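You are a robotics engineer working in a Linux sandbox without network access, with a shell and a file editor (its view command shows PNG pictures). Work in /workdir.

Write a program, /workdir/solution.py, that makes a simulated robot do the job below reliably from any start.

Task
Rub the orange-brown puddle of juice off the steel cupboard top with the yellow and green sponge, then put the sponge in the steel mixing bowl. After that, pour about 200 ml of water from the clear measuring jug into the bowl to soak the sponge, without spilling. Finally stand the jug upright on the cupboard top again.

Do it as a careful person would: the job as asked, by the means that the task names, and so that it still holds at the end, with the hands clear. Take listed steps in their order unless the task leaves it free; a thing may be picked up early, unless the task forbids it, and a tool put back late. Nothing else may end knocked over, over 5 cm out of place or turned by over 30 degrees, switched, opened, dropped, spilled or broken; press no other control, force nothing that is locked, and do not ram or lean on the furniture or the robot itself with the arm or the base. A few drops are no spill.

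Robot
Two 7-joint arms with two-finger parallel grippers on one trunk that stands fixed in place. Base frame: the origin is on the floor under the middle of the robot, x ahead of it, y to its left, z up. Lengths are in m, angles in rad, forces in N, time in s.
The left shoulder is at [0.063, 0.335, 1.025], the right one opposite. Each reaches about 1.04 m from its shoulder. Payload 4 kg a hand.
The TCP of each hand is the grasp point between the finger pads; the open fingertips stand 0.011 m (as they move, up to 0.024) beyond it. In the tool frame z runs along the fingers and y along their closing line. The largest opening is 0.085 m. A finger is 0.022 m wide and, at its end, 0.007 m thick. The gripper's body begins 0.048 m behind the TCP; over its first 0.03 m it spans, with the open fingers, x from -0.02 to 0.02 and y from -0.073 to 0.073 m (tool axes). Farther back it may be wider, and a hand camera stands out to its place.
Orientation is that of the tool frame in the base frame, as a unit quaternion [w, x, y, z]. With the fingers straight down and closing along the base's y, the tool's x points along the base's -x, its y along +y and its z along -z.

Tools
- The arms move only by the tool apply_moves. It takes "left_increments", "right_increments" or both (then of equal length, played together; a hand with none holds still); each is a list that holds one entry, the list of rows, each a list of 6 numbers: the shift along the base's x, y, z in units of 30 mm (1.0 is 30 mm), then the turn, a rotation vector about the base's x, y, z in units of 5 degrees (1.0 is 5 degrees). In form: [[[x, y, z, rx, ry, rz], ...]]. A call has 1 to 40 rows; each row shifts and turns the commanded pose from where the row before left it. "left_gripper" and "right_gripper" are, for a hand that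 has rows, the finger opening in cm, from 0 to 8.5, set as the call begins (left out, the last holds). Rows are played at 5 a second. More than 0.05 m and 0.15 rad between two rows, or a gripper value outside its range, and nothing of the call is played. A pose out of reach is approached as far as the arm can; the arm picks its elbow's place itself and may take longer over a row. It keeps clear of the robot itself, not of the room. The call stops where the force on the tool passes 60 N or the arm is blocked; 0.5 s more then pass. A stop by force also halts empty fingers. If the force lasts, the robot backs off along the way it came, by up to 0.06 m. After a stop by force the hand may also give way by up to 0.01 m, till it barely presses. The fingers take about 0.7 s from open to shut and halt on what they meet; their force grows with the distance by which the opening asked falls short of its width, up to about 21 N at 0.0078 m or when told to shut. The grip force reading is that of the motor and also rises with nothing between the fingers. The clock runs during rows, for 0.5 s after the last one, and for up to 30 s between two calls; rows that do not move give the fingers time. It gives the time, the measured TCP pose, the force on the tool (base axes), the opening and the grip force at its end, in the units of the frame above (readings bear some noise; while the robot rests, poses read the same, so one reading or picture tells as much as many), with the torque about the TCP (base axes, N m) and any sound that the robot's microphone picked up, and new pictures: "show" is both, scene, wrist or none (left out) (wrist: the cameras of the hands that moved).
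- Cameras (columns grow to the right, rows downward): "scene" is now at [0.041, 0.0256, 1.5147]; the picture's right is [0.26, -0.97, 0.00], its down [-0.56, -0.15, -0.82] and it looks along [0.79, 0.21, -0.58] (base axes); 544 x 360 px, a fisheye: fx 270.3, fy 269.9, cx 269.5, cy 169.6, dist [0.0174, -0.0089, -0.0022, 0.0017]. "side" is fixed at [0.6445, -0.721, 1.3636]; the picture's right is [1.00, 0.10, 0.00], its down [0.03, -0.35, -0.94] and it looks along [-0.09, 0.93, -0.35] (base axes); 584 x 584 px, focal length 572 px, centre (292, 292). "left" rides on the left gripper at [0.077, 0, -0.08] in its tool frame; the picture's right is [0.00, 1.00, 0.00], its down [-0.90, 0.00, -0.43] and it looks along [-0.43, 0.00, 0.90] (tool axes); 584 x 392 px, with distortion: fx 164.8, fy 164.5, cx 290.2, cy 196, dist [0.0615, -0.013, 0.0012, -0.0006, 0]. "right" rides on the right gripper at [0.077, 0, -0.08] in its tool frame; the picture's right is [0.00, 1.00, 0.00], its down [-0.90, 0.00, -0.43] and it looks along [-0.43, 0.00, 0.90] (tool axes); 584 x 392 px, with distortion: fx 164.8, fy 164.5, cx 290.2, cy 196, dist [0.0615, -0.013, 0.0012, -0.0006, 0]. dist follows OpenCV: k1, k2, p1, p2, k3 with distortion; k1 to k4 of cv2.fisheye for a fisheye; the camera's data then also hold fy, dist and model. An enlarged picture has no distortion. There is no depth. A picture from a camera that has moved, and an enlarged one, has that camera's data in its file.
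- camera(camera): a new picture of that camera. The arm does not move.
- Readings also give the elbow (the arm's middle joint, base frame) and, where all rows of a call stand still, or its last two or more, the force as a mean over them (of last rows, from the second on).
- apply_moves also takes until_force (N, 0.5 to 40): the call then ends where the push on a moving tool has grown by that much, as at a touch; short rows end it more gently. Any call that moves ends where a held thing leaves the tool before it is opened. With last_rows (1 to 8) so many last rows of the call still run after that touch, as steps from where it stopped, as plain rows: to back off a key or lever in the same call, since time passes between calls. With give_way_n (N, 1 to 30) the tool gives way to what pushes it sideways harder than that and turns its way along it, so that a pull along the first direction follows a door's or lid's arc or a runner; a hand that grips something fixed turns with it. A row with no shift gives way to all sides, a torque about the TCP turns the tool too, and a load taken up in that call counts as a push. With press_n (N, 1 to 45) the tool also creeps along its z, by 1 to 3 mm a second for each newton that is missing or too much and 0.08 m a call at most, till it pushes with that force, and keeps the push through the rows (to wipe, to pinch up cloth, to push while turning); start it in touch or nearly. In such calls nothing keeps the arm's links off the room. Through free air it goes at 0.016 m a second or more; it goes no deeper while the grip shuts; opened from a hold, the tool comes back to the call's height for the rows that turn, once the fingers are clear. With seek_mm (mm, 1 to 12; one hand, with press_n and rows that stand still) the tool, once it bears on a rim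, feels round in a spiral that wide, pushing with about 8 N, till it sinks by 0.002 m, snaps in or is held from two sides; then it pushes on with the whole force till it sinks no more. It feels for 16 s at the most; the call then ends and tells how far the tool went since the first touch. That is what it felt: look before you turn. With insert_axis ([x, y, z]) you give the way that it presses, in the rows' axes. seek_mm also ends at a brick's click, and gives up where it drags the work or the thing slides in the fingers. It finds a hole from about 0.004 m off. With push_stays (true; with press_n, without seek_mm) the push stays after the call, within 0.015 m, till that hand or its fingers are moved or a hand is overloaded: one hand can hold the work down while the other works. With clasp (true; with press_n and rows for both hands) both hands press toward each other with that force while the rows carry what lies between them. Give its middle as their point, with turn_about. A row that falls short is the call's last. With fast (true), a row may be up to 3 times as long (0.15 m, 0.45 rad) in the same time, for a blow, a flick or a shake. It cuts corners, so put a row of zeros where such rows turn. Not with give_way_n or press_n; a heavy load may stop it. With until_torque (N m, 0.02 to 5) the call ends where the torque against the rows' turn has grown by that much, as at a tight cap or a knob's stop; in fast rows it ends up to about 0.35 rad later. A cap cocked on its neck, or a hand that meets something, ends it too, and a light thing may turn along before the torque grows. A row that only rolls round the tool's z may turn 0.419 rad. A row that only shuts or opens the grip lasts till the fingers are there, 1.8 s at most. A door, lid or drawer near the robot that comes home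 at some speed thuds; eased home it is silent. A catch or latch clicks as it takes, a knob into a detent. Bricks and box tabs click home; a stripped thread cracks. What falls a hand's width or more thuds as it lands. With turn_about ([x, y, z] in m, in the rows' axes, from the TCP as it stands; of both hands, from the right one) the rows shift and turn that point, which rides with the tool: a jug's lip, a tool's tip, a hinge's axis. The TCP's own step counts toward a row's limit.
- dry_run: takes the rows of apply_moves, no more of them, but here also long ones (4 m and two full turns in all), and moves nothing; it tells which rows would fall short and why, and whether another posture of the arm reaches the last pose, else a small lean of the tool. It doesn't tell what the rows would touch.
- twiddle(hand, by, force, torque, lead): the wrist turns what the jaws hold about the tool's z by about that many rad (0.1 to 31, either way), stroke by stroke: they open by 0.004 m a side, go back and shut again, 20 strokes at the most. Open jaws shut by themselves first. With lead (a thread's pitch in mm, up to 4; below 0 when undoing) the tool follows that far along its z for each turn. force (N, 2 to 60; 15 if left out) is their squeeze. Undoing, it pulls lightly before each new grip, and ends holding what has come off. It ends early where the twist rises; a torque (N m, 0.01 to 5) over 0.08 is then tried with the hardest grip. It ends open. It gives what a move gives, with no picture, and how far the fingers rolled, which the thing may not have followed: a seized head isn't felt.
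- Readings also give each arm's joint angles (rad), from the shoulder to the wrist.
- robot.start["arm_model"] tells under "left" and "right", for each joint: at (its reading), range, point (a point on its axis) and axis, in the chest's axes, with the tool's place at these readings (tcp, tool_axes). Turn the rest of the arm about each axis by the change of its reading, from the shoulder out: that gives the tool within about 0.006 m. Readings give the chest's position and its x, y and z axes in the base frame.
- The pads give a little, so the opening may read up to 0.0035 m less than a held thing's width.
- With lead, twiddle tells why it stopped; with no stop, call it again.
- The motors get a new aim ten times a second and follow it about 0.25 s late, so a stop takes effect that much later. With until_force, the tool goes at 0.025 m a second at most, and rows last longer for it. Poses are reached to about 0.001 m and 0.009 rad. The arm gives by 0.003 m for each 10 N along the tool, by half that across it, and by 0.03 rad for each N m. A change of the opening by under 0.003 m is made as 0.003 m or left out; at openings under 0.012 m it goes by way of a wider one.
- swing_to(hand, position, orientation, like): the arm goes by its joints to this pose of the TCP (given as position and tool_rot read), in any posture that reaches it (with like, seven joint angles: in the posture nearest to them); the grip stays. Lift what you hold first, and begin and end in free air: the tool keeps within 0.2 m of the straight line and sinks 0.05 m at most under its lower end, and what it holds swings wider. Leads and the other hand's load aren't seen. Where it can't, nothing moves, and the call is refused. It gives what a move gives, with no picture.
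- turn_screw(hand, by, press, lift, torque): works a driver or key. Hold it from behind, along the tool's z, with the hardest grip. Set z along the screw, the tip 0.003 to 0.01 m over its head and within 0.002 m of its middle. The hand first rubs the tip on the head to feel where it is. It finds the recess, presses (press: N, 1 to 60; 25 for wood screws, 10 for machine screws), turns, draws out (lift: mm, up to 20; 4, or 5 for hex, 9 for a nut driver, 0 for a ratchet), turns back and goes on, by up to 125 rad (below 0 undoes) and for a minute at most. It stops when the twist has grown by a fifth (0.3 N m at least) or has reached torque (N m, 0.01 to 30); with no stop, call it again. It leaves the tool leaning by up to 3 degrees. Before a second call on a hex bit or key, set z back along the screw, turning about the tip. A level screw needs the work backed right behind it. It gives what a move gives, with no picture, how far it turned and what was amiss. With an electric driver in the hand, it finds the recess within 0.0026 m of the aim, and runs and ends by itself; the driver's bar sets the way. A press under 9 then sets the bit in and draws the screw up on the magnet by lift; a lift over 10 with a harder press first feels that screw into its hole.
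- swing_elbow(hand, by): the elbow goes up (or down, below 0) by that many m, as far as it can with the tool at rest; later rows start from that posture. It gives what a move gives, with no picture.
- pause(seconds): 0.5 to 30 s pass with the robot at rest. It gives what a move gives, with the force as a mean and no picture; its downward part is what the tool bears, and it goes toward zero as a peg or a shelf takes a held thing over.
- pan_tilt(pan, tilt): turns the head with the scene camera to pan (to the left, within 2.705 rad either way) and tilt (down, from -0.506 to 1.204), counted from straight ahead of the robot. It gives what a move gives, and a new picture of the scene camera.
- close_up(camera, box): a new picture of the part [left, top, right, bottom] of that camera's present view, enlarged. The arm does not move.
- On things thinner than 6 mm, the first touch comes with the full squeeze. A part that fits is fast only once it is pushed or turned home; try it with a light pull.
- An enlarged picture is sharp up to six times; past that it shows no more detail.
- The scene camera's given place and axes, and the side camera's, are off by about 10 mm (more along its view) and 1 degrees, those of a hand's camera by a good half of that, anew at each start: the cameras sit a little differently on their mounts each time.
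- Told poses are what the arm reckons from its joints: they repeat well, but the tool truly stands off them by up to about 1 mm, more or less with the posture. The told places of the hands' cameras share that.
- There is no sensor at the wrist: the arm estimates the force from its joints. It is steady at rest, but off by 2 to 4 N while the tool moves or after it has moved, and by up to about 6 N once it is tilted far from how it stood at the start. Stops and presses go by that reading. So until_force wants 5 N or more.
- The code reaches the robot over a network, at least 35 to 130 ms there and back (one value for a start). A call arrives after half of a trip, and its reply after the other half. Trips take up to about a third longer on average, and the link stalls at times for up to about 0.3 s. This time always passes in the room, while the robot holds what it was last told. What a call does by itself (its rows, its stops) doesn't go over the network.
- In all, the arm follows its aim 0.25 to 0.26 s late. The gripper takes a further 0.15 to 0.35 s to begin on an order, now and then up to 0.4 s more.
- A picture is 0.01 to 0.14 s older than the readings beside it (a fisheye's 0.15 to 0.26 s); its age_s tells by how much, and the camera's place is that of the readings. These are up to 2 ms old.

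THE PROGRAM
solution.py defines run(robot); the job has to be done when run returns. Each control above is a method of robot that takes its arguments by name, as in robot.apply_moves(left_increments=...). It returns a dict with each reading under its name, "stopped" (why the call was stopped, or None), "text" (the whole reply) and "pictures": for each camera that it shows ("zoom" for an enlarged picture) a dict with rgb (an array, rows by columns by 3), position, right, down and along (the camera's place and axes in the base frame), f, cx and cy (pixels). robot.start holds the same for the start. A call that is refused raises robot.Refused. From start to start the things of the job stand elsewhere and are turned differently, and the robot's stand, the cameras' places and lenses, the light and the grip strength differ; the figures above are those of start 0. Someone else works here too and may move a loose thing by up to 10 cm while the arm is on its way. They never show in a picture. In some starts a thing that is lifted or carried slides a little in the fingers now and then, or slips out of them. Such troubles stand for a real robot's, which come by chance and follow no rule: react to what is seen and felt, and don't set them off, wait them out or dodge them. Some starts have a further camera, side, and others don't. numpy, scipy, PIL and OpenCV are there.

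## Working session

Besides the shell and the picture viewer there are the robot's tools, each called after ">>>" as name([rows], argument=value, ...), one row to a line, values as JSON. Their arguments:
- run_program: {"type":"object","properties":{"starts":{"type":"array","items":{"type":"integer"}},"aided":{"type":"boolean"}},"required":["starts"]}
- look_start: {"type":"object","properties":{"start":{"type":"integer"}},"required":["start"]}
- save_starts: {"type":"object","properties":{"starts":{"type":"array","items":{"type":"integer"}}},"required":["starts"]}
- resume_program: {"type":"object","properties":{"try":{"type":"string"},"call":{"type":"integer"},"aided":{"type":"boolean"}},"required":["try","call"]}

Start 0 reads:
time_s: 0.0
left_position: [0.3346, 0.1717, 1.2359]
left_tool_rot: [0.0, 0.0, 1.0, 0.0]
left_contact_force: [0.0, 0.0, 0.0]
left_ft_torque: [0.0, 0.0, 0.0]
left_width: 0.0851
left_finger_force: 0.1
left_joint angles: [0.508, 0.045, -0.012, 1.201, 0.0, 1.895, 2.623]
left_elbow: [0.079, 0.325, 1.4449]
right_position: [0.3648, -0.0904, 1.2355]
right_tool_rot: [-0.001, 0.0, 1.0, 0.0]
right_contact_force: [0.0, 0.0, 0.0]
right_ft_torque: [0.0, 0.0, 0.0]
right_width: 0.0851
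right_finger_force: 0.0
right_joint angles: [0.578, 0.23, -0.126, 0.984, 0.03, 1.93, 2.452]
right_elbow: [0.1431, -0.283, 1.435]
chest position: [-0.0, -0.0002, 1.0249]
chest axes: [[1.0, 0.0, 0.0], [0.0, 1.0, 0.0], [0.0, 0.0, 1.0]]
head pan, tilt: [0.258, 0.614]
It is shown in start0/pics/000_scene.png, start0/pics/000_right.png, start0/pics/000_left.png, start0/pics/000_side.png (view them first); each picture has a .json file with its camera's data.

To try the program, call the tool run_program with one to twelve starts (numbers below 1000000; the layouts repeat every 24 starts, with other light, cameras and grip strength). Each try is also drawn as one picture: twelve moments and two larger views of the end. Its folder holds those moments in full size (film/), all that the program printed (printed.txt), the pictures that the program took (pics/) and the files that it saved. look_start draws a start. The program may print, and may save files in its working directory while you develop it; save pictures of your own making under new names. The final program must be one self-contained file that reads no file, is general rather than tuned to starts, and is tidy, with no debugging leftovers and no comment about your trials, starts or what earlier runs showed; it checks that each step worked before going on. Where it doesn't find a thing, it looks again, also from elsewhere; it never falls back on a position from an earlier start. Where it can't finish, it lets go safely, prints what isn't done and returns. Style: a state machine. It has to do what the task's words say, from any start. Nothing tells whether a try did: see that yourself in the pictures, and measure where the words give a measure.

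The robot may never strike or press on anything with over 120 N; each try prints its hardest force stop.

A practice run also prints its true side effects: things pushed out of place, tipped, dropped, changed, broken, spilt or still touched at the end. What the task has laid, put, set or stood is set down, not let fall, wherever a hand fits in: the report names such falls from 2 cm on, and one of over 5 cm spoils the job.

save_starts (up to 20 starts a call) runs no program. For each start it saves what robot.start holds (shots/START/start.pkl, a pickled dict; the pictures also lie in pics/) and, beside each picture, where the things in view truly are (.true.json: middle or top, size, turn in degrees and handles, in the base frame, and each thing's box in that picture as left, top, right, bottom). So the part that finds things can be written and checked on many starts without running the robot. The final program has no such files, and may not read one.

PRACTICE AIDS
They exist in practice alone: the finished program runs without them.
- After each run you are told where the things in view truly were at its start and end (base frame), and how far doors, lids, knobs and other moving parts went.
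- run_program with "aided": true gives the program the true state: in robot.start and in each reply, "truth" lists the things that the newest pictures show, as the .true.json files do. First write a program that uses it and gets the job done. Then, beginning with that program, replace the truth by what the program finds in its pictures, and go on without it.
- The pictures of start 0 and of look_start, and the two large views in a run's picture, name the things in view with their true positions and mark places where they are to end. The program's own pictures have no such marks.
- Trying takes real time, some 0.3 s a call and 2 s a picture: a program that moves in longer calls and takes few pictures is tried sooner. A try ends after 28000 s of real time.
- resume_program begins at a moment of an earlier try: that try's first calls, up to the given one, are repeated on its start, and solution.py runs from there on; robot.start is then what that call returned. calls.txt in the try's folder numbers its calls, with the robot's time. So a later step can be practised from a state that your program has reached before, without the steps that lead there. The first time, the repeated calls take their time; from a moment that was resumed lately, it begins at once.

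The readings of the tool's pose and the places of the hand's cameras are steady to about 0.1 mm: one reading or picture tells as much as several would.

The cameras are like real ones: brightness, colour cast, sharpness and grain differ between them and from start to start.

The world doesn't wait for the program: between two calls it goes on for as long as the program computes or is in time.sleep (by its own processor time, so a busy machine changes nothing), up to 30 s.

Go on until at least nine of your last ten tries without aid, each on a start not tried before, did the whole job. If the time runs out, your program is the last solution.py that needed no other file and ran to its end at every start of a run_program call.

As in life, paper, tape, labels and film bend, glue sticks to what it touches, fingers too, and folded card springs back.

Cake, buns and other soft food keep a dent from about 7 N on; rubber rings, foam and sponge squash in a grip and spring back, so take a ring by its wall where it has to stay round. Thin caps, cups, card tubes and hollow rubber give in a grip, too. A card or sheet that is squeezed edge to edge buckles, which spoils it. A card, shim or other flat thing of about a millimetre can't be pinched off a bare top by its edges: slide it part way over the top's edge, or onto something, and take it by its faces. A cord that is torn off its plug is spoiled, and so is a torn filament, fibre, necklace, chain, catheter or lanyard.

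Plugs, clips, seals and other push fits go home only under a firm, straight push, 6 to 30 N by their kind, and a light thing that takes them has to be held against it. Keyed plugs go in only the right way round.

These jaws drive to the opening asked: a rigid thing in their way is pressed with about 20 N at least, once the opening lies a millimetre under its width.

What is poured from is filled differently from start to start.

```bash
cd /workdir; ls -laR . | head -60; cat start0/pics/*.json; nproc; python3 -c "import numpy, scipy, cv2, PIL; print(numpy.__version__, scipy.__version__, cv2.__version__, PIL.__version__)"; pip list 2>/dev/null
```

```text
.:
total 16
drwxr-xr-x  4 agent agent 4096 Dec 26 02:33 .
drwxr-xr-x 22 root  root  4096 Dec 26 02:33 ..
drwxr-xr-x  2 agent agent 4096 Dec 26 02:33 pics
drwxr-xr-x  3 agent agent 4096 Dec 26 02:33 start0

./pics:
total 8
drwxr-xr-x 2 agent agent 4096 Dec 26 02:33 .
drwxr-xr-x 4 agent agent 4096 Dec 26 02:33 ..

./start0:
total 12
drwxr-xr-x 3 agent agent 4096 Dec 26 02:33 .
drwxr-xr-x 4 agent agent 4096 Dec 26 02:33 ..
drwxr-xr-x 2 agent agent 4096 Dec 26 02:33 pics

./start0/pics:
total 1344
drwxr-xr-x 2 agent agent   4096 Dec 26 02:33 .
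drwxr-xr-x 3 agent agent   4096 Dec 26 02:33 ..
-rw-r--r-- 1 agent agent    273 Jan  1  1970 000_left.json
-rw-r--r-- 1 agent agent 326092 Jan  1  1970 000_left.png
-rw-r--r-- 1 agent agent    273 Jan  1  1970 000_right.json
-rw-r--r-- 1 agent agent 279595 Jan  1  1970 000_right.png
-rw-r--r-- 1 agent agent    273 Jan  1  1970 000_scene.json
-rw-r--r-- 1 agent agent 247930 Jan  1  1970 000_scene.png
-rw-r--r-- 1 agent agent    196 Jan  1  1970 000_side.json
-rw-r--r-- 1 agent agent 489257 Jan  1  1970 000_side.png
{"position": [0.2575, 0.1724, 1.3163], "right": [0.0013, 1.0, 0.0017], "down": [0.9029, -0.0019, 0.4298], "along": [0.4299, 0.0011, -0.9029], "f": 164.8, "cx": 290.2, "cy": 196.0, "fy": 164.5, "dist": [0.0615, -0.013, 0.0012, -0.0006, 0], "model": "radial", "age_s": 0.038}{"position": [0.2878, -0.0912, 1.315], "right": [0.0001, 1.0, 0.0013], "down": [0.9037, -0.0007, 0.4281], "along": [0.4281, 0.0012, -0.9038], "f": 164.8, "cx": 290.2, "cy": 196.0, "fy": 164.5, "dist": [0.0615, -0.013, 0.0012, -0.0006, 0], "model": "radial", "age_s": 0.022}{"position": [0.041, 0.0256, 1.5147], "right": [0.2554, -0.9668, 0.0], "down": [-0.5569, -0.1471, -0.8174], "along": [0.7903, 0.2088, -0.576], "f": 270.3, "cx": 269.5, "cy": 169.6, "fy": 269.9, "dist": [0.0174, -0.0089, -0.0022, 0.0017], "model": "fisheye", "age_s": 0.215}{"position": [0.6445, -0.721, 1.3636], "right": [0.9954, 0.0963, 0.0], "down": [0.0336, -0.3476, -0.937], "along": [-0.0902, 0.9327, -0.3492], "f": 572.2, "cx": 292.0, "cy": 292.0, "age_s": 0.031}2
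2.3.5 1.16.1 4.12.0 12.3.0
```

View /workdir/start0/pics/000_scene.png

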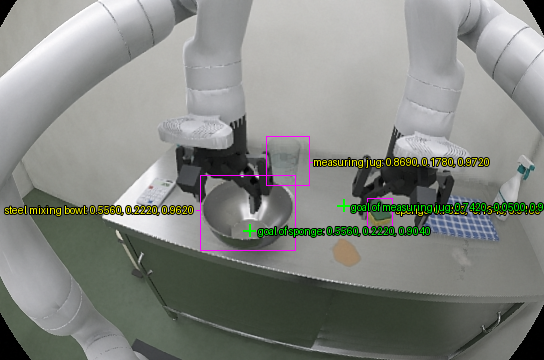

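View /workdir/start0/pics/000_right.png

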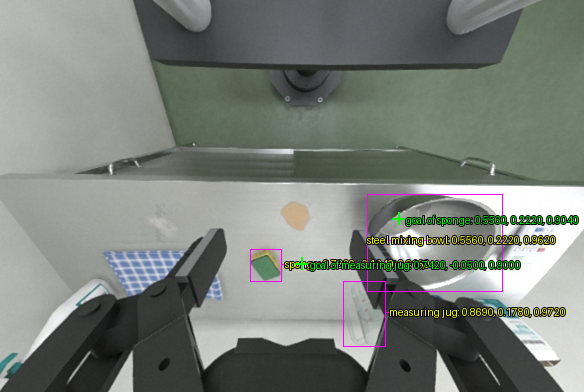

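View /workdir/start0/pics/000_left.png

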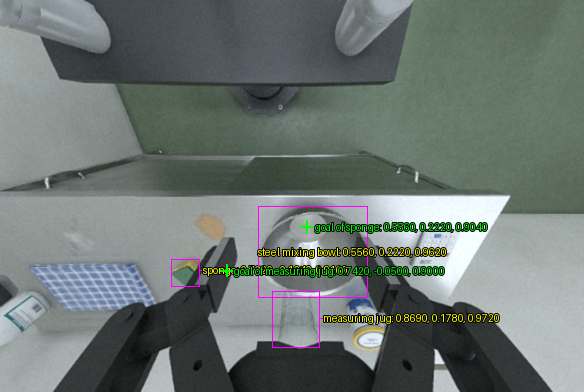

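View /workdir/start0/pics/000_side.png

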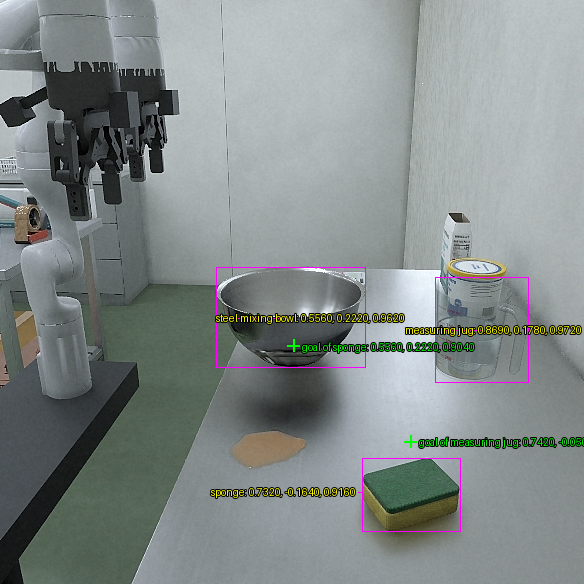

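>>> save_starts(starts=[0,1,2,3,4,5,6,7,8,9,10,11])

```text
shots/0: start.pkl, pics/000_scene.true.json, pics/000_right.true.json, pics/000_left.true.json, pics/000_side.true.json
shots/1: start.pkl, pics/000_scene.true.json, pics/000_right.true.json, pics/000_left.true.json, pics/000_side.true.json
shots/2: start.pkl, pics/000_scene.true.json, pics/000_right.true.json, pics/000_left.true.json, pics/000_side.true.json
shots/3: start.pkl, pics/000_scene.true.json, pics/000_right.true.json, pics/000_left.true.json, pics/000_side.true.json
shots/4: start.pkl, pics/000_scene.true.json, pics/000_right.true.json, pics/000_left.true.json, pics/000_side.true.json
shots/5: start.pkl, pics/000_scene.true.json, pics/000_right.true.json, pics/000_left.true.json, pics/000_side.true.json
shots/6: start.pkl, pics/000_scene.true.json, pics/000_right.true.json, pics/000_left.true.json, pics/000_side.true.json
shots/7: start.pkl, pics/000_scene.true.json, pics/000_right.true.json, pics/000_left.true.json, pics/000_side.true.json
shots/8: start.pkl, pics/000_scene.true.json, pics/000_right.true.json, pics/000_left.true.json, pics/000_side.true.json
shots/9: start.pkl, pics/000_scene.true.json, pics/000_right.true.json, pics/000_left.true.json, pics/000_side.true.json
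shots/10: start.pkl, pics/000_scene.true.json, pics/000_right.true.json, pics/000_left.true.json, pics/000_side.true.json
shots/11: start.pkl, pics/000_scene.true.json, pics/000_right.true.json, pics/000_left.true.json, pics/000_side.true.json
```

```bash
cd /workdir; ls shots/0 shots/0/pics; cat shots/0/pics/*.true.json; python3 -c "
import pickle
d=pickle.load(open('shots/0/start.pkl','rb'))
for k,v in d.items():
    if k=='pictures':
        for c,p in v.items(): print(c,{a:(b.shape if a=='rgb' else b) for a,b in p.items()})
    else: print(k,':',repr(v))
"
```

```text
shots/0:
pics
start.pkl

shots/0/pics:
000_left.json
000_left.png
000_left.true.json
000_right.json
000_right.png
000_right.true.json
000_scene.json
000_scene.png
000_scene.true.json
000_side.json
000_side.png
000_side.true.json
{"time_s": 0.0, "things": [{"name": "sponge", "centre": [0.732, -0.164, 0.916], "corners": [[0.759, -0.117, 0.903], [0.678, -0.157, 0.929], [0.705, -0.211, 0.903], [0.786, -0.171, 0.903]], "top_z": 0.932, "box": [171, 259, 199, 286]}, {"name": "bowl", "top": [0.556, 0.222, 0.904], "size": [0.089, 0.089], "yaw": 169.0}, {"name": "measuring jug", "centre": [0.869, 0.178, 0.972], "size": [0.173, 0.12, 0.145], "yaw": -50.0, "tilt": 0, "foot_top_z": [0.9, 1.045], "handles": [[0.921, 0.116, 0.98]], "box": [272, 291, 319, 347]}, {"name": "steel mixing bowl", "centre": [0.556, 0.222, 0.962], "size": [0.26, 0.256, 0.125], "yaw": 169.0, "tilt": 0, "foot_top_z": [0.9, 1.025], "box": [258, 206, 367, 297]}, {"name": "steel cupboard top", "top": [0.742, -0.05, 0.9], "size": [1.59, 0.576], "yaw": -90.0}]}{"time_s": 0.0, "things": [{"name": "sponge", "centre": [0.732, -0.164, 0.916], "corners": [[0.759, -0.117, 0.903], [0.678, -0.157, 0.929], [0.705, -0.211, 0.903], [0.786, -0.171, 0.903]], "top_z":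 0.932, "box": [250, 249, 281, 281]}, {"name": "bowl", "top": [0.556, 0.222, 0.904], "size": [0.089, 0.089], "yaw": 169.0}, {"name": "measuring jug", "centre": [0.869, 0.178, 0.972], "size": [0.173, 0.12, 0.145], "yaw": -50.0, "tilt": 0, "foot_top_z": [0.9, 1.045], "handles": [[0.921, 0.116, 0.98]], "box": [343, 281, 385, 346]}, {"name": "steel mixing bowl", "centre": [0.556, 0.222, 0.962], "size": [0.26, 0.256, 0.125], "yaw": 169.0, "tilt": 0, "foot_top_z": [0.9, 1.025], "box": [367, 194, 502, 291]}, {"name": "steel cupboard top", "top": [0.742, -0.05, 0.9], "size": [1.59, 0.576], "yaw": -90.0}]}{"time_s": 0.0, "things": [{"name": "sponge", "centre": [0.732, -0.164, 0.916], "corners": [[0.759, -0.117, 0.903], [0.678, -0.157, 0.929], [0.705, -0.211, 0.903], [0.786, -0.171, 0.903]], "top_z": 0.932, "box": [367, 198, 392, 227]}, {"name": "bowl", "top": [0.556, 0.222, 0.904], "size": [0.089, 0.089], "yaw": 169.0}, {"name": "measuring jug", "centre": [0.869, 0.178, 0.972], "size": [0.173, 0.12, 0.145], "yaw": -50.0, "tilt": 0, "foot_top_z": [0.9, 1.045], "handles": [[0.921, 0.116, 0.98]], "box": [266, 136, 309, 185]}, {"name": "steel mixing bowl", "centre": [0.556, 0.222, 0.962], "size": [0.26, 0.256, 0.125], "yaw": 169.0, "tilt": 0, "foot_top_z": [0.9, 1.025], "box": [200, 175, 295, 250]}, {"name": "steel cupboard top", "top": [0.742, -0.05, 0.9], "size": [1.59, 0.576], "yaw": -90.0}]}{"time_s": 0.0, "things": [{"name": "sponge", "centre": [0.732, -0.164, 0.916], "corners": [[0.759, -0.117, 0.903], [0.678, -0.157, 0.929], [0.705, -0.211, 0.903], [0.786, -0.171, 0.903]], "top_z": 0.932, "box": [362, 458, 460, 531]}, {"name": "bowl", "top": [0.556, 0.222, 0.904], "size": [0.089, 0.089], "yaw": 169.0}, {"name": "measuring jug", "centre": [0.869, 0.178, 0.972], "size": [0.173,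 0.12, 0.145], "yaw": -50.0, "tilt": 0, "foot_top_z": [0.9, 1.045], "handles": [[0.921, 0.116, 0.98]], "box": [435, 277, 528, 382]}, {"name": "steel mixing bowl", "centre": [0.556, 0.222, 0.962], "size": [0.26, 0.256, 0.125], "yaw": 169.0, "tilt": 0, "foot_top_z": [0.9, 1.025], "box": [216, 267, 365, 367]}, {"name": "steel cupboard top", "top": [0.742, -0.05, 0.9], "size": [1.59, 0.576], "yaw": -90.0}]}stopped : None
text : 'time_s: 0.0\nleft_position: [0.3346, 0.1717, 1.2359]\nleft_tool_rot: [0.0, 0.0, 1.0, 0.0]\nleft_contact_force: [0.0, 0.0, 0.0]\nleft_ft_torque: [0.0, 0.0, 0.0]\nleft_width: 0.0851\nleft_finger_force: 0.1\nleft_joint angles: [0.508, 0.045, -0.012, 1.201, 0.0, 1.895, 2.623]\nleft_elbow: [0.079, 0.325, 1.4449]\nright_position: [0.3648, -0.0904, 1.2355]\nright_tool_rot: [-0.001, 0.0, 1.0, 0.0]\nright_contact_force: [0.0, 0.0, 0.0]\nright_ft_torque: [0.0, 0.0, 0.0]\nright_width: 0.0851\nright_finger_force: 0.0\nright_joint angles: [0.578, 0.23, -0.126, 0.984, 0.03, 1.93, 2.452]\nright_elbow: [0.1431, -0.283, 1.435]\nchest position: [-0.0, -0.0002, 1.0249]\nchest axes: [[1.0, 0.0, 0.0], [0.0, 1.0, 0.0], [0.0, 0.0, 1.0]]\nhead pan, tilt: [0.258, 0.614]'
time_s : 0.0
left_position : [0.3346, 0.1717, 1.2359]
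left_tool_rot : [0.0, 0.0, 1.0, 0.0]
left_contact_force : [0.0, 0.0, 0.0]
left_ft_torque : [0.0, 0.0, 0.0]
left_width : 0.0851
left_finger_force : 0.1
left_joint angles : [0.508, 0.045, -0.012, 1.201, 0.0, 1.895, 2.623]
left_elbow : [0.079, 0.325, 1.4449]
right_position : [0.3648, -0.0904, 1.2355]
right_tool_rot : [-0.001, 0.0, 1.0, 0.0]
right_contact_force : [0.0, 0.0, 0.0]
right_ft_torque : [0.0, 0.0, 0.0]
right_width : 0.0851
right_finger_force : 0.0
right_joint angles : [0.578, 0.23, -0.126, 0.984, 0.03, 1.93, 2.452]
right_elbow : [0.1431, -0.283, 1.435]
chest position : [-0.0, -0.0002, 1.0249]
chest axes : [[1.0, 0.0, 0.0], [0.0, 1.0, 0.0], [0.0, 0.0, 1.0]]
head pan, tilt : [0.258, 0.614]
scene {'position': array([0.041 , 0.0256, 1.5147]), 'right': array([ 0.2554, -0.9668,  0.    ]), 'down': array([-0.5569, -0.1471, -0.8174]), 'along': array([ 0.7903,  0.2088, -0.576 ]), 'f': 270.3, 'cx': 269.5, 'cy': 169.6, 'fy': 269.9, 'dist': array([ 0.0174, -0.0089, -0.0022,  0.0017]), 'model': 'fisheye', 'age_s': 0.215, 'rgb': (360, 544, 3)}
right {'position': array([ 0.2878, -0.0912,  1.315 ]), 'right': array([1.0e-04, 1.0e+00, 1.3e-03]), 'down': array([ 9.037e-01, -7.000e-04,  4.281e-01]), 'along': array([ 0.4281,  0.0012, -0.9038]), 'f': 164.8, 'cx': 290.2, 'cy': 196.0, 'fy': 164.5, 'dist': array([ 0.0615, -0.013 ,  0.0012, -0.0006,  0.    ]), 'model': 'radial', 'age_s': 0.022, 'rgb': (392, 584, 3)}
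left {'position': array([0.2575, 0.1724, 1.3163]), 'right': array([0.0013, 1.    , 0.0017]), 'down': array([ 0.9029, -0.0019,  0.4298]), 'along': array([ 0.4299,  0.0011, -0.9029]), 'f': 164.8, 'cx': 290.2, 'cy': 196.0, 'fy': 164.5, 'dist': array([ 0.0615, -0.013 ,  0.0012, -0.0006,  0.    ]), 'model': 'radial', 'age_s': 0.038, 'rgb': (392, 584, 3)}
side {'position': array([ 0.6445, -0.721 ,  1.3636]), 'right': array([0.9954, 0.0963, 0.    ]), 'down': array([ 0.0336, -0.3476, -0.937 ]), 'along': array([-0.0902,  0.9327, -0.3492]), 'f': 572.2, 'cx': 292.0, 'cy': 292.0, 'age_s': 0.031, 'rgb': (584, 584, 3)}
arm_model : {'left': {'at': [0.50841, 0.04555, -0.01152, 1.20044, 0.00087, 1.89543, 2.62253], 'range': [[-3.05433, 3.05433], [-2.19911, 2.19911], [-3.05433, 3.05433], [0.03491, 2.53073], [-3.05433, 3.05433], [-2.04204, 2.04204], [-3.05433, 3.05433]], 'point': [[0.06, 0.33, -0.1284], [0.0626, 0.3347, 0.0], [0.0741, 0.3356, 0.2102], [0.0793, 0.3254, 0.4203], [0.2476, 0.2218, 0.4868], [0.3346, 0.1717, 0.5206], [0.3346, 0.1716, 0.3532]], 'axis': [[0.0, 0.0, -1.0], [0.4868, 0.8735, 0.0], [0.0398, -0.0222, 0.999], [0.4968, 0.8678, -0.0005], [0.8226, -0.4707, 0.3191], [0.4966, 0.868, 0.0002], [0.0003, 0.0001, -1.0]], 'slides': [False, False, False, False, False, False, False], 'tcp': [0.3346, 0.1716, 0.2111], 'tool_axes': [[-1.0, 0.0006, -0.0003], [0.0006, 1.0, 0.0001], [0.0003, 0.0001, -1.0]]}, 'right': {'at': [0.57753, 0.22951, -0.12531, 0.98419, 0.02915, 1.93121, 2.45289], 'range': [[-3.05433, 3.05433], [-2.19911, 2.19911], [-3.05433, 3.05433], [0.03491, 2.53073], [-3.05433, 3.05433], [-2.04204, 2.04204], [-3.05433, 3.05433]], 'point': [[0.06, -0.33, -0.1284], [0.0629, -0.3345, 0.0], [0.1065, -0.3137, 0.2049], [0.1425, -0.2827, 0.4099], [0.2891, -0.1538, 0.4833], [0.3656, -0.0906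, 0.5204], [0.3651, -0.0905, 0.353]], 'axis': [[0.0, 0.0, 1.0], [-0.5459, 0.8378, 0.0], [-0.1906, -0.1242, -0.9738], [-0.6436, 0.7649, 0.0284], [-0.7229, -0.5952, -0.351], [-0.636, 0.7717, 0.0011], [0.002, 0.0002, 1.0]], 'slides': [False, False, False, False, False, False, False], 'tcp': [0.3648, -0.0905, 0.2109], 'tool_axes': [[-1.0, -0.0006, 0.002], [-0.0006, 1.0, -0.0002], [-0.002, -0.0002, -1.0]]}}
```

>>> save_starts(starts=[12,13,14,15,16,17,18,19,20,21,22,23])

```text
shots/12: start.pkl, pics/000_scene.true.json, pics/000_right.true.json, pics/000_left.true.json, pics/000_side.true.json
shots/13: start.pkl, pics/000_scene.true.json, pics/000_right.true.json, pics/000_left.true.json, pics/000_side.true.json
shots/14: start.pkl, pics/000_scene.true.json, pics/000_right.true.json, pics/000_left.true.json, pics/000_side.true.json
shots/15: start.pkl, pics/000_scene.true.json, pics/000_right.true.json, pics/000_left.true.json, pics/000_side.true.json
shots/16: start.pkl, pics/000_scene.true.json, pics/000_right.true.json, pics/000_left.true.json, pics/000_side.true.json
shots/17: start.pkl, pics/000_scene.true.json, pics/000_right.true.json, pics/000_left.true.json, pics/000_side.true.json
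shots/18: start.pkl, pics/000_scene.true.json, pics/000_right.true.json, pics/000_left.true.json, pics/000_side.true.json
shots/19: start.pkl, pics/000_scene.true.json, pics/000_right.true.json, pics/000_left.true.json, pics/000_side.true.json
shots/20: start.pkl, pics/000_scene.true.json, pics/000_right.true.json, pics/000_left.true.json, pics/000_side.true.json
shots/21: start.pkl, pics/000_scene.true.json, pics/000_right.true.json, pics/000_left.true.json, pics/000_side.true.json
shots/22: start.pkl, pics/000_scene.true.json, pics/000_right.true.json, pics/000_left.true.json, pics/000_side.true.json
shots/23: start.pkl, pics/000_scene.true.json, pics/000_right.true.json, pics/000_left.true.json, pics/000_side.true.json
```

```bash
cd /workdir; cat > summ.py <<'E'
import pickle,json,glob,sys,os
for s in range(24):
    if not os.path.exists(f'shots/{s}'): continue
    d=pickle.load(open(f'shots/{s}/start.pkl','rb'))
    T={}
    for f in glob.glob(f'shots/{s}/pics/*.true.json'):
        for t in json.load(open(f))['things']: T[t['name']]=t
    print(s,list(d['pictures']),d['left_position'],d['right_position'],d['head pan, tilt'],d['chest position'])
    for n,t in T.items():
        print('    ',n,{k:v for k,v in t.items() if k not in('name','box')})
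E
python3 summ.py
```

```text
0 ['scene', 'right', 'left', 'side'] [0.3346, 0.1717, 1.2359] [0.3648, -0.0904, 1.2355] [0.258, 0.614] [-0.0, -0.0002, 1.0249]
     sponge {'centre': [0.732, -0.164, 0.916], 'corners': [[0.759, -0.117, 0.903], [0.678, -0.157, 0.929], [0.705, -0.211, 0.903], [0.786, -0.171, 0.903]], 'top_z': 0.932}
     bowl {'top': [0.556, 0.222, 0.904], 'size': [0.089, 0.089], 'yaw': 169.0}
     measuring jug {'centre': [0.869, 0.178, 0.972], 'size': [0.173, 0.12, 0.145], 'yaw': -50.0, 'tilt': 0, 'foot_top_z': [0.9, 1.045], 'handles': [[0.921, 0.116, 0.98]]}
     steel mixing bowl {'centre': [0.556, 0.222, 0.962], 'size': [0.26, 0.256, 0.125], 'yaw': 169.0, 'tilt': 0, 'foot_top_z': [0.9, 1.025]}
     steel cupboard top {'top': [0.742, -0.05, 0.9], 'size': [1.59, 0.576], 'yaw': -90.0}
1 ['scene', 'right', 'left', 'side'] [0.3289, 0.1824, 1.2358] [0.3692, -0.0726, 1.2359] [0.241, 0.691] [-0.0002, 0.0, 1.0247]
     sponge {'centre': [0.7, -0.267, 0.916], 'corners': [[0.674, -0.22, 0.903], [0.646, -0.273, 0.903], [0.726, -0.314, 0.929], [0.754, -0.261, 0.903]], 'top_z': 0.932}
     bowl {'top': [0.643, 0.258, 0.904], 'size': [0.089, 0.089], 'yaw': -84.0}
     measuring jug {'centre': [0.941, 0.119, 0.972], 'size': [0.173, 0.12, 0.145], 'yaw': 154.0, 'tilt': 0, 'foot_top_z': [0.9, 1.045], 'handles': [[0.869, 0.155, 0.98]]}
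     steel mixing bowl {'centre': [0.643, 0.258, 0.962], 'size': [0.26, 0.256, 0.125], 'yaw': -84.0, 'tilt': 0, 'foot_top_z': [0.9, 1.025]}
     steel cupboard top {'top': [0.742, -0.05, 0.9], 'size': [1.59, 0.576], 'yaw': -90.0}
2 ['scene', 'right', 'left', 'side'] [0.3638, 0.096, 1.2357] [0.3354, -0.1706, 1.2359] [-0.086, 0.517] [0.0, -0.0, 1.0247]
     sponge {'centre': [0.531, -0.474, 0.916], 'corners': [[0.505, -0.427, 0.903], [0.498, -0.516, 0.903], [0.558, -0.521, 0.917], [0.564, -0.432, 0.929]], 'top_z': 0.932}
     bowl {'top': [0.669, 0.153, 0.904], 'size': [0.089, 0.089], 'yaw': 162.0}
     measuring jug {'centre': [0.964, -0.145, 0.972], 'size': [0.173, 0.12, 0.145], 'yaw': -81.0, 'tilt': 0, 'foot_top_z': [0.9, 1.045], 'handles': [[0.977, -0.225, 0.98]]}
     steel mixing bowl {'centre': [0.669, 0.153, 0.962], 'size': [0.26, 0.256, 0.125], 'yaw': 162.0, 'tilt': 0, 'foot_top_z': [0.9, 1.025]}
     steel cupboard top {'top': [0.792, -0.1, 0.9], 'size': [1.59, 0.576], 'yaw': -90.0}
3 ['scene', 'right', 'left', 'side'] [0.3468, 0.1463, 1.236] [0.354, -0.1269, 1.236] [0.209, 0.55] [-0.0002, -0.0002, 1.025]
     sponge {'centre': [0.554, -0.475, 0.916], 'corners': [[0.53, -0.427, 0.917], [0.5, -0.479, 0.903], [0.578, -0.523, 0.903], [0.608, -0.471, 0.903]], 'top_z': 0.932}
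     bowl {'top': [0.559, 0.208, 0.904], 'size': [0.089, 0.089], 'yaw': -11.0}
     measuring jug {'centre': [0.964, -0.159, 0.972], 'size': [0.173, 0.12, 0.145], 'yaw': 27.0, 'tilt': 0, 'foot_top_z': [0.9, 1.045], 'handles': [[1.036, -0.123, 0.98]]}
     steel mixing bowl {'centre': [0.559, 0.208, 0.962], 'size': [0.26, 0.256, 0.125], 'yaw': -11.0, 'tilt': 0, 'foot_top_z': [0.9, 1.025]}
     steel cupboard top {'top': [0.742, -0.1, 0.9], 'size': [1.59, 0.576], 'yaw': -90.0}
4 ['scene', 'right', 'left', 'side'] [0.3232, 0.1925, 1.2364] [0.3619, -0.1018, 1.263] [0.278, 0.431] [-0.0, 0.0, 1.0248]
     sponge {'centre': [0.696, -0.339, 0.916], 'corners': [[0.72, -0.291, 0.903], [0.642, -0.335, 0.917], [0.672, -0.387, 0.903], [0.75, -0.342, 0.903]], 'top_z': 0.932}
     bowl {'top': [0.645, 0.295, 0.904], 'size': [0.089, 0.089], 'yaw': 17.0}
     measuring jug {'centre': [0.794, -0.111, 0.972], 'size': [0.173, 0.12, 0.145], 'yaw': 156.0, 'tilt': 0, 'foot_top_z': [0.9, 1.045], 'handles': [[0.72, -0.079, 0.98]]}
     steel mixing bowl {'centre': [0.645, 0.295, 0.962], 'size': [0.26, 0.256, 0.125], 'yaw': 17.0, 'tilt': 0, 'foot_top_z': [0.9, 1.025]}
     steel cupboard top {'top': [0.792, -0.1, 0.9], 'size': [1.59, 0.576], 'yaw': -90.0}
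5 ['scene', 'right', 'left', 'side'] [0.3317, 0.1759, 1.2357] [0.3436, -0.5344, 1.2358] [0.464, 0.785] [0.0001, 0.0, 1.0248]
     sponge {'centre': [0.785, -0.239, 0.916], 'corners': [[0.751, -0.197, 0.917], [0.733, -0.254, 0.903], [0.819, -0.281, 0.903], [0.837, -0.224, 0.903]], 'top_z': 0.932}
     bowl {'top': [0.601, 0.27, 0.904], 'size': [0.089, 0.089], 'yaw': -7.0}
     measuring jug {'centre': [0.85, 0.031, 0.972], 'size': [0.173, 0.12, 0.145], 'yaw': 112.0, 'tilt': 0, 'foot_top_z': [0.9, 1.045], 'handles': [[0.819, 0.105, 0.98]]}
     steel mixing bowl {'centre': [0.601, 0.27, 0.962], 'size': [0.26, 0.256, 0.125], 'yaw': -7.0, 'tilt': 0, 'foot_top_z': [0.9, 1.025]}
     steel cupboard top {'top': [0.742, -0.05, 0.9], 'size': [1.59, 0.576], 'yaw': -90.0}
6 ['scene', 'right', 'left', 'side'] [0.3184, 0.2009, 1.2358] [0.3517, -0.1337, 1.2359] [0.529, 0.618] [0.0, 0.0001, 1.0249]
     sponge {'centre': [0.486, -0.219, 0.916], 'corners': [[0.486, -0.165, 0.917], [0.436, -0.198, 0.929], [0.486, -0.273, 0.903], [0.536, -0.24, 0.903]], 'top_z': 0.932}
     bowl {'top': [0.649, 0.309, 0.904], 'size': [0.089, 0.089], 'yaw': 18.0}
     measuring jug {'centre': [0.769, -0.154, 0.972], 'size': [0.173, 0.12, 0.145], 'yaw': -98.0, 'tilt': 0, 'foot_top_z': [0.9, 1.045], 'handles': [[0.758, -0.234, 0.98]]}
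     steel mixing bowl {'centre': [0.649, 0.309, 0.962], 'size': [0.26, 0.256, 0.125], 'yaw': 18.0, 'tilt': 0, 'foot_top_z': [0.9, 1.025]}
     steel cupboard top {'top': [0.742, -0.05, 0.9], 'size': [1.59, 0.576], 'yaw': -90.0}
7 ['scene', 'right', 'left', 'side'] [0.3402, 0.1597, 1.2357] [0.3548, -0.1258, 1.2361] [0.147, 1.044] [0.0001, 0.0, 1.0248]
     sponge {'centre': [0.61, -0.32, 0.916], 'corners': [[0.599, -0.267, 0.917], [0.565, -0.35, 0.929], [0.621, -0.373, 0.917], [0.655, -0.29, 0.903]], 'top_z': 0.932}
     bowl {'top': [0.582, 0.26, 0.904], 'size': [0.089, 0.089], 'yaw': 50.0}
     measuring jug {'centre': [0.878, -0.207, 0.972], 'size': [0.173, 0.12, 0.145], 'yaw': 155.0, 'tilt': 0, 'foot_top_z': [0.9, 1.045], 'handles': [[0.805, -0.172, 0.98]]}
     steel mixing bowl {'centre': [0.582, 0.26, 0.962], 'size': [0.26, 0.256, 0.125], 'yaw': 50.0, 'tilt': 0, 'foot_top_z': [0.9, 1.025]}
     steel cupboard top {'top': [0.742, -0.05, 0.9], 'size': [1.59, 0.576], 'yaw': -90.0}
8 ['scene', 'right', 'left', 'side'] [0.2891, 0.2402, 1.2566] [0.4671, -0.573, 1.2356] [0.03, 0.658] [0.0, -0.0001, 1.0246]
     sponge {'centre': [0.782, -0.199, 0.916], 'corners': [[0.756, -0.152, 0.929], [0.728, -0.205, 0.903], [0.808, -0.246, 0.903], [0.836, -0.193, 0.903]], 'top_z': 0.932}
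     bowl {'top': [0.633, 0.38, 0.904], 'size': [0.089, 0.089], 'yaw': -60.0}
     measuring jug {'centre': [0.842, -0.004, 0.972], 'size': [0.173, 0.12, 0.145], 'yaw': 139.0, 'tilt': 0, 'foot_top_z': [0.9, 1.045], 'handles': [[0.781, 0.048, 0.98]]}
     steel mixing bowl {'centre': [0.633, 0.38, 0.962], 'size': [0.26, 0.256, 0.125], 'yaw': -60.0, 'tilt': 0, 'foot_top_z': [0.9, 1.025]}
     steel cupboard top {'top': [0.792, 0.0, 0.9], 'size': [1.59, 0.576], 'yaw': -90.0}
     spray bottle trigger {'centre': [0.861, -0.68, 1.125], 'handles': [[0.854, -0.68, 1.12]], 'moves': 'turns', 'axis': [0.0, -1.0, 0.0], 'pivot': [0.865, -0.68, 1.148], 'now': -0.0, 'shut_open': [0.0, 20.0]}
9 ['scene', 'right', 'left', 'side'] [0.3197, 0.3312, 1.2361] [0.3765, 0.0125, 1.236] [1.012, 0.45] [-0.0001, 0.0, 1.0248]
     sponge {'centre': [0.823, 0.358, 0.916], 'corners': [[0.809, 0.41, 0.903], [0.78, 0.325, 0.903], [0.837, 0.306, 0.917], [0.866, 0.39, 0.929]], 'top_z': 0.932}
     bowl {'top': [0.243, 0.677, 0.904], 'size': [0.089, 0.089], 'yaw': 30.0}
     measuring jug {'centre': [0.829, 0.598, 0.972], 'size': [0.173, 0.12, 0.145], 'yaw': 99.0, 'tilt': 0, 'foot_top_z': [0.9, 1.045], 'handles': [[0.816, 0.677, 0.98]]}
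     steel mixing bowl {'centre': [0.243, 0.677, 0.962], 'size': [0.26, 0.256, 0.125], 'yaw': 30.0, 'tilt': 0, 'foot_top_z': [0.9, 1.025]}
     steel cupboard top {'top': [0.631, 0.489, 0.9], 'size': [1.59, 0.576], 'yaw': -45.0}
10 ['scene', 'right', 'left', 'side'] [0.2966, 0.2313, 1.2365] [0.3688, -0.0718, 1.2362] [-0.028, 0.499] [-0.0002, 0.0001, 1.0248]
     sponge {'centre': [0.547, -0.25, 0.916], 'corners': [[0.581, -0.208, 0.917], [0.495, -0.235, 0.929], [0.513, -0.292, 0.903], [0.599, -0.265, 0.903]], 'top_z': 0.932}
     measuring jug {'centre': [0.719, -0.135, 0.972], 'size': [0.173, 0.12, 0.145], 'yaw': -62.0, 'tilt': 0, 'foot_top_z': [0.9, 1.045], 'handles': [[0.756, -0.206, 0.98]]}
     steel mixing bowl {'centre': [0.619, 0.409, 0.962], 'size': [0.26, 0.256, 0.125], 'yaw': 98.0, 'tilt': 0, 'foot_top_z': [0.9, 1.025]}
     steel cupboard top {'top': [0.742, 0.0, 0.9], 'size': [1.59, 0.576], 'yaw': -90.0}
11 ['scene', 'right', 'left', 'side'] [0.338, 0.1647, 1.236] [0.3495, -0.1397, 1.236] [0.204, 0.539] [0.0002, -0.0, 1.0248]
     sponge {'centre': [0.527, -0.414, 0.916], 'corners': [[0.512, -0.362, 0.903], [0.473, -0.409, 0.917], [0.542, -0.466, 0.929], [0.581, -0.42, 0.903]], 'top_z': 0.932}
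     measuring jug {'centre': [0.866, -0.236, 0.972], 'size': [0.173, 0.12, 0.145], 'yaw': -137.0, 'tilt': 0, 'foot_top_z': [0.9, 1.045], 'handles': [[0.808, -0.291, 0.98]]}
     steel mixing bowl {'centre': [0.701, 0.283, 0.962], 'size': [0.26, 0.256, 0.125], 'yaw': -101.0, 'tilt': 0, 'foot_top_z': [0.9, 1.025]}
     steel cupboard top {'top': [0.742, -0.1, 0.9], 'size': [1.59, 0.576], 'yaw': -90.0}
12 ['scene', 'right', 'left', 'side'] [0.318, 0.2007, 1.2359] [0.3605, -0.1073, 1.2359] [0.138, 0.494] [-0.0, -0.0001, 1.0249]
     sponge {'centre': [0.56, -0.3, 0.916], 'corners': [[0.564, -0.246, 0.929], [0.512, -0.276, 0.903], [0.556, -0.354, 0.903], [0.608, -0.324, 0.903]], 'top_z': 0.932}
     measuring jug {'centre': [0.941, -0.079, 0.972], 'size': [0.173, 0.12, 0.145], 'yaw': -50.0, 'tilt': 0, 'foot_top_z': [0.9, 1.045], 'handles': [[0.993, -0.141, 0.98]]}
     steel mixing bowl {'centre': [0.705, 0.345, 0.962], 'size': [0.26, 0.256, 0.125], 'yaw': -178.0, 'tilt': 0, 'foot_top_z': [0.9, 1.025]}
     steel cupboard top {'top': [0.792, 0.0, 0.9], 'size': [1.59, 0.576], 'yaw': -90.0}
13 ['scene', 'right', 'left', 'side'] [0.3463, 0.1469, 1.2359] [0.3172, -0.5673, 1.236] [0.237, 0.433] [-0.0002, 0.0001, 1.0249]
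     sponge {'centre': [0.664, -0.197, 0.916], 'corners': [[0.694, -0.152, 0.903], [0.611, -0.186, 0.903], [0.634, -0.242, 0.903], [0.717, -0.208, 0.917]], 'top_z': 0.932}
     bowl {'top': [0.628, 0.191, 0.904], 'size': [0.089, 0.089], 'yaw': 34.0}
     measuring jug {'centre': [0.928, -0.262, 0.972], 'size': [0.173, 0.12, 0.145], 'yaw': -166.0, 'tilt': 0, 'foot_top_z': [0.9, 1.045], 'handles': [[0.85, -0.281, 0.98]]}
     steel mixing bowl {'centre': [0.628, 0.191, 0.962], 'size': [0.26, 0.256, 0.125], 'yaw': 34.0, 'tilt': 0, 'foot_top_z': [0.9, 1.025]}
     steel cupboard top {'top': [0.792, -0.05, 0.9], 'size': [1.59, 0.576], 'yaw': -90.0}
14 ['scene', 'right', 'left', 'side'] [0.3199, 0.1983, 1.2364] [0.3553, -0.518, 1.2365] [-0.014, 0.754] [0.0, -0.0, 1.0248]
     sponge {'centre': [0.804, -0.231, 0.916], 'corners': [[0.775, -0.186, 0.917], [0.751, -0.241, 0.903], [0.833, -0.276, 0.903], [0.857, -0.221, 0.903]], 'top_z': 0.932}
     bowl {'top': [0.587, 0.351, 0.904], 'size': [0.089, 0.089], 'yaw': -74.0}
     measuring jug {'centre': [0.961, -0.034, 0.972], 'size': [0.173, 0.12, 0.145], 'yaw': -101.0, 'tilt': 0, 'foot_top_z': [0.9, 1.045], 'handles': [[0.946, -0.113, 0.98]]}
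     steel mixing bowl {'centre': [0.587, 0.351, 0.962], 'size': [0.26, 0.256, 0.125], 'yaw': -74.0, 'tilt': 0, 'foot_top_z': [0.9, 1.025]}
     steel cupboard top {'top': [0.742, 0.0, 0.9], 'size': [1.59, 0.576], 'yaw': -90.0}
15 ['scene', 'right', 'left', 'side'] [0.3268, 0.1861, 1.2361] [0.3623, -0.1009, 1.2359] [0.15, 0.646] [0.0001, 0.0001, 1.0249]
     sponge {'centre': [0.528, -0.303, 0.916], 'corners': [[0.539, -0.25, 0.903], [0.475, -0.313, 0.903], [0.517, -0.356, 0.917], [0.581, -0.293, 0.929]], 'top_z': 0.932}
     bowl {'top': [0.591, 0.274, 0.904], 'size': [0.089, 0.089], 'yaw': 170.0}
     measuring jug {'centre': [0.898, -0.091, 0.972], 'size': [0.173, 0.12, 0.145], 'yaw': 121.0, 'tilt': 0, 'foot_top_z': [0.9, 1.045], 'handles': [[0.857, -0.023, 0.98]]}
     steel mixing bowl {'centre': [0.591, 0.274, 0.962], 'size': [0.26, 0.256, 0.125], 'yaw': 170.0, 'tilt': 0, 'foot_top_z': [0.9, 1.025]}
     steel cupboard top {'top': [0.742, -0.05, 0.9], 'size': [1.59, 0.576], 'yaw': -90.0}
16 ['scene', 'right', 'left', 'side'] [0.3762, -0.0065, 1.2366] [0.2875, -0.3588, 1.2362] [-0.218, 0.365] [-0.0001, 0.0, 1.0248]
     sponge {'centre': [0.465, -0.592, 0.916], 'corners': [[0.509, -0.561, 0.929], [0.454, -0.539, 0.903], [0.42, -0.622, 0.903], [0.476, -0.644, 0.917]], 'top_z': 0.932}
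     measuring jug {'centre': [0.626, -0.8, 0.972], 'size': [0.173, 0.12, 0.145], 'yaw': 139.0, 'tilt': 0, 'foot_top_z': [0.9, 1.045], 'handles': [[0.565, -0.747, 0.98]]}
     steel mixing bowl {'centre': [0.709, -0.213, 0.962], 'size': [0.26, 0.256, 0.125], 'yaw': 167.0, 'tilt': 0, 'foot_top_z': [0.9, 1.025]}
     steel cupboard top {'top': [0.525, -0.595, 0.9], 'size': [1.59, 0.576], 'yaw': -135.0}
17 ['scene', 'right', 'left', 'side'] [0.3341, 0.1727, 1.2354] [0.339, -0.5414, 1.2362] [0.061, 0.867] [0.0002, 0.0002, 1.0248]
     sponge {'centre': [0.781, -0.314, 0.916], 'corners': [[0.821, -0.278, 0.917], [0.733, -0.29, 0.929], [0.741, -0.35, 0.917], [0.829, -0.338, 0.903]], 'top_z': 0.932}
     bowl {'top': [0.634, 0.323, 0.904], 'size': [0.089, 0.089], 'yaw': -151.0}
     measuring jug {'centre': [0.718, -0.129, 0.972], 'size': [0.173, 0.12, 0.145], 'yaw': -48.0, 'tilt': 0, 'foot_top_z': [0.9, 1.045], 'handles': [[0.772, -0.188, 0.98]]}
     steel mixing bowl {'centre': [0.634, 0.323, 0.962], 'size': [0.26, 0.256, 0.125], 'yaw': -151.0, 'tilt': 0, 'foot_top_z': [0.9, 1.025]}
     steel cupboard top {'top': [0.742, -0.1, 0.9], 'size': [1.59, 0.576], 'yaw': -90.0}
18 ['scene', 'right', 'left', 'side'] [0.354, 0.1258, 1.2363] [0.3239, -0.5598, 1.2361] [0.361, 0.672] [0.0001, -0.0001, 1.0248]
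     sponge {'centre': [0.713, -0.111, 0.916], 'corners': [[0.739, -0.064, 0.903], [0.659, -0.105, 0.903], [0.687, -0.158, 0.903], [0.767, -0.117, 0.929]], 'top_z': 0.932}
     bowl {'top': [0.574, 0.16, 0.904], 'size': [0.089, 0.089], 'yaw': 147.0}
     measuring jug {'centre': [0.923, -0.102, 0.972], 'size': [0.173, 0.12, 0.145], 'yaw': -180.0, 'tilt': 0, 'foot_top_z': [0.9, 1.045], 'handles': [[0.843, -0.102, 0.98]]}
     steel mixing bowl {'centre': [0.574, 0.16, 0.962], 'size': [0.26, 0.256, 0.125], 'yaw': 147.0, 'tilt': 0, 'foot_top_z': [0.9, 1.025]}
     steel cupboard top {'top': [0.742, -0.1, 0.9], 'size': [1.59, 0.576], 'yaw': -90.0}
19 ['scene', 'right', 'left', 'side'] [0.3247, 0.19, 1.2609] [0.3572, -0.1197, 1.236] [0.314, 0.599] [-0.0, -0.0, 1.025]
     sponge {'centre': [0.613, -0.355, 0.916], 'corners': [[0.615, -0.301, 0.903], [0.564, -0.332, 0.903], [0.61, -0.409, 0.917], [0.662, -0.378, 0.903]], 'top_z': 0.932}
     bowl {'top': [0.632, 0.343, 0.904], 'size': [0.089, 0.089], 'yaw': -77.0}
     measuring jug {'centre': [0.763, -0.049, 0.972], 'size': [0.173, 0.12, 0.145], 'yaw': 5.0, 'tilt': 0, 'foot_top_z': [0.9, 1.045], 'handles': [[0.843, -0.042, 0.98]]}
     steel mixing bowl {'centre': [0.632, 0.343, 0.962], 'size': [0.26, 0.256, 0.125], 'yaw': -77.0, 'tilt': 0, 'foot_top_z': [0.9, 1.025]}
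20 ['scene', 'right', 'left', 'side'] [0.2823, 0.2487, 1.279] [0.3749, -0.0327, 1.2361] [-0.009, 0.358] [0.0001, -0.0001, 1.0248]
     sponge {'centre': [0.655, 0.041, 0.916], 'corners': [[0.629, 0.088, 0.903], [0.621, -0.001, 0.917], [0.681, -0.006, 0.903], [0.689, 0.083, 0.903]], 'top_z': 0.932}
     measuring jug {'centre': [0.86, 0.035, 0.972], 'size': [0.173, 0.12, 0.145], 'yaw': 165.0, 'tilt': 0, 'foot_top_z': [0.9, 1.045], 'handles': [[0.782, 0.055, 0.98]]}
     steel mixing bowl {'centre': [0.68, 0.298, 0.962], 'size': [0.26, 0.256, 0.125], 'yaw': -95.0, 'tilt': 0, 'foot_top_z': [0.9, 1.025]}
     steel cupboard top {'top': [0.742, 0.0, 0.9], 'size': [1.59, 0.576], 'yaw': -90.0}
21 ['scene', 'right', 'left', 'side'] [0.3338, 0.173, 1.2364] [0.3622, -0.103, 1.236] [0.281, 0.562] [0.0001, -0.0001, 1.0247]
     sponge {'centre': [0.745, -0.241, 0.916], 'corners': [[0.773, -0.195, 0.903], [0.713, -0.197, 0.917], [0.717, -0.287, 0.929], [0.777, -0.285, 0.903]], 'top_z': 0.932}
     bowl {'top': [0.576, 0.202, 0.904], 'size': [0.089, 0.089], 'yaw': -122.0}
     measuring jug {'centre': [0.93, -0.078, 0.972], 'size': [0.173, 0.12, 0.145], 'yaw': -44.0, 'tilt': 0, 'foot_top_z': [0.9, 1.045], 'handles': [[0.988, -0.134, 0.98]]}
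     steel mixing bowl {'centre': [0.576, 0.202, 0.962], 'size': [0.26, 0.256, 0.125], 'yaw': -122.0, 'tilt': 0, 'foot_top_z': [0.9, 1.025]}
     steel cupboard top {'top': [0.742, -0.05, 0.9], 'size': [1.59, 0.576], 'yaw': -90.0}
22 ['scene', 'right', 'left', 'side'] [0.3068, 0.2177, 1.2361] [0.3715, -0.0601, 1.2361] [0.394, 0.806] [-0.0, -0.0001, 1.0247]
     sponge {'centre': [0.698, 0.014, 0.916], 'corners': [[0.718, 0.064, 0.903], [0.659, 0.051, 0.903], [0.678, -0.036, 0.917], [0.737, -0.023, 0.903]], 'top_z': 0.932}
     bowl {'top': [0.586, 0.311, 0.904], 'size': [0.089, 0.089], 'yaw': 18.0}
     measuring jug {'centre': [0.872, -0.065, 0.972], 'size': [0.173, 0.12, 0.145], 'yaw': 57.0, 'tilt': 0, 'foot_top_z': [0.9, 1.045], 'handles': [[0.916, 0.002, 0.98]]}
     steel mixing bowl {'centre': [0.586, 0.311, 0.962], 'size': [0.26, 0.256, 0.125], 'yaw': 18.0, 'tilt': 0, 'foot_top_z': [0.9, 1.025]}
     steel cupboard top {'top': [0.742, -0.05, 0.9], 'size': [1.59, 0.576], 'yaw': -90.0}
23 ['scene', 'right', 'left', 'side'] [0.317, 0.2027, 1.2358] [0.3657, -0.0886, 1.2358] [0.433, 0.92] [-0.0001, -0.0001, 1.0248]
     sponge {'centre': [0.574, -0.243, 0.916], 'corners': [[0.604, -0.198, 0.903], [0.544, -0.198, 0.903], [0.544, -0.288, 0.917], [0.604, -0.288, 0.903]], 'top_z': 0.932}
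     measuring jug {'centre': [0.829, -0.035, 0.972], 'size': [0.173, 0.12, 0.145], 'yaw': 86.0, 'tilt': 0, 'foot_top_z': [0.9, 1.045], 'handles': [[0.835, 0.045, 0.98]]}
     steel mixing bowl {'centre': [0.665, 0.27, 0.962], 'size': [0.26, 0.256, 0.125], 'yaw': -25.0, 'tilt': 0, 'foot_top_z': [0.9, 1.025]}
     steel cupboard top {'top': [0.742, -0.05, 0.9], 'size': [1.59, 0.576], 'yaw': -90.0}
```

```bash
cd /workdir; mkdir -p v; cat > mont.py <<'E'
import sys,cv2,numpy as np
def mont(files,out,cols=3,scale=1.0,labels=None):
    ims=[cv2.imread(f) if isinstance(f,str) else f for f in files]
    h=max(i.shape[0] for i in ims);w=max(i.shape[1] for i in ims)
    rows=(len(ims)+cols-1)//cols
    M=np.zeros((rows*h,cols*w,3),np.uint8)
    for k,i in enumerate(ims):
        i=i.copy()
        if labels: cv2.putText(i,str(labels[k]),(5,20),0,0.6,(0,0,255),2)
        M[k//cols*h:k//cols*h+i.shape[0],k%cols*w:k%cols*w+i.shape[1]]=i
    if scale!=1: M=cv2.resize(M,None,fx=scale,fy=scale,interpolation=cv2.INTER_AREA if scale<1 else cv2.INTER_CUBIC)
    cv2.imwrite(out,M)
if __name__=='__main__':
    mont(sys.argv[3:],sys.argv[1],int(sys.argv[2]),labels=[f.split('/')[-1][:-4] for f in sys.argv[3:]])
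E
python3 -c "
from mont import *
for j in range(2):
  r=range(12*j,12*j+12)
  mont([f'shots/{s}/pics/000_side.png' for s in r],f'v/side{j}.png',4,0.8,list(r))
  mont([f'shots/{s}/pics/000_scene.png' for s in r],f'v/scene{j}.png',3,1,list(r))
"
```

```text
(no output)
```

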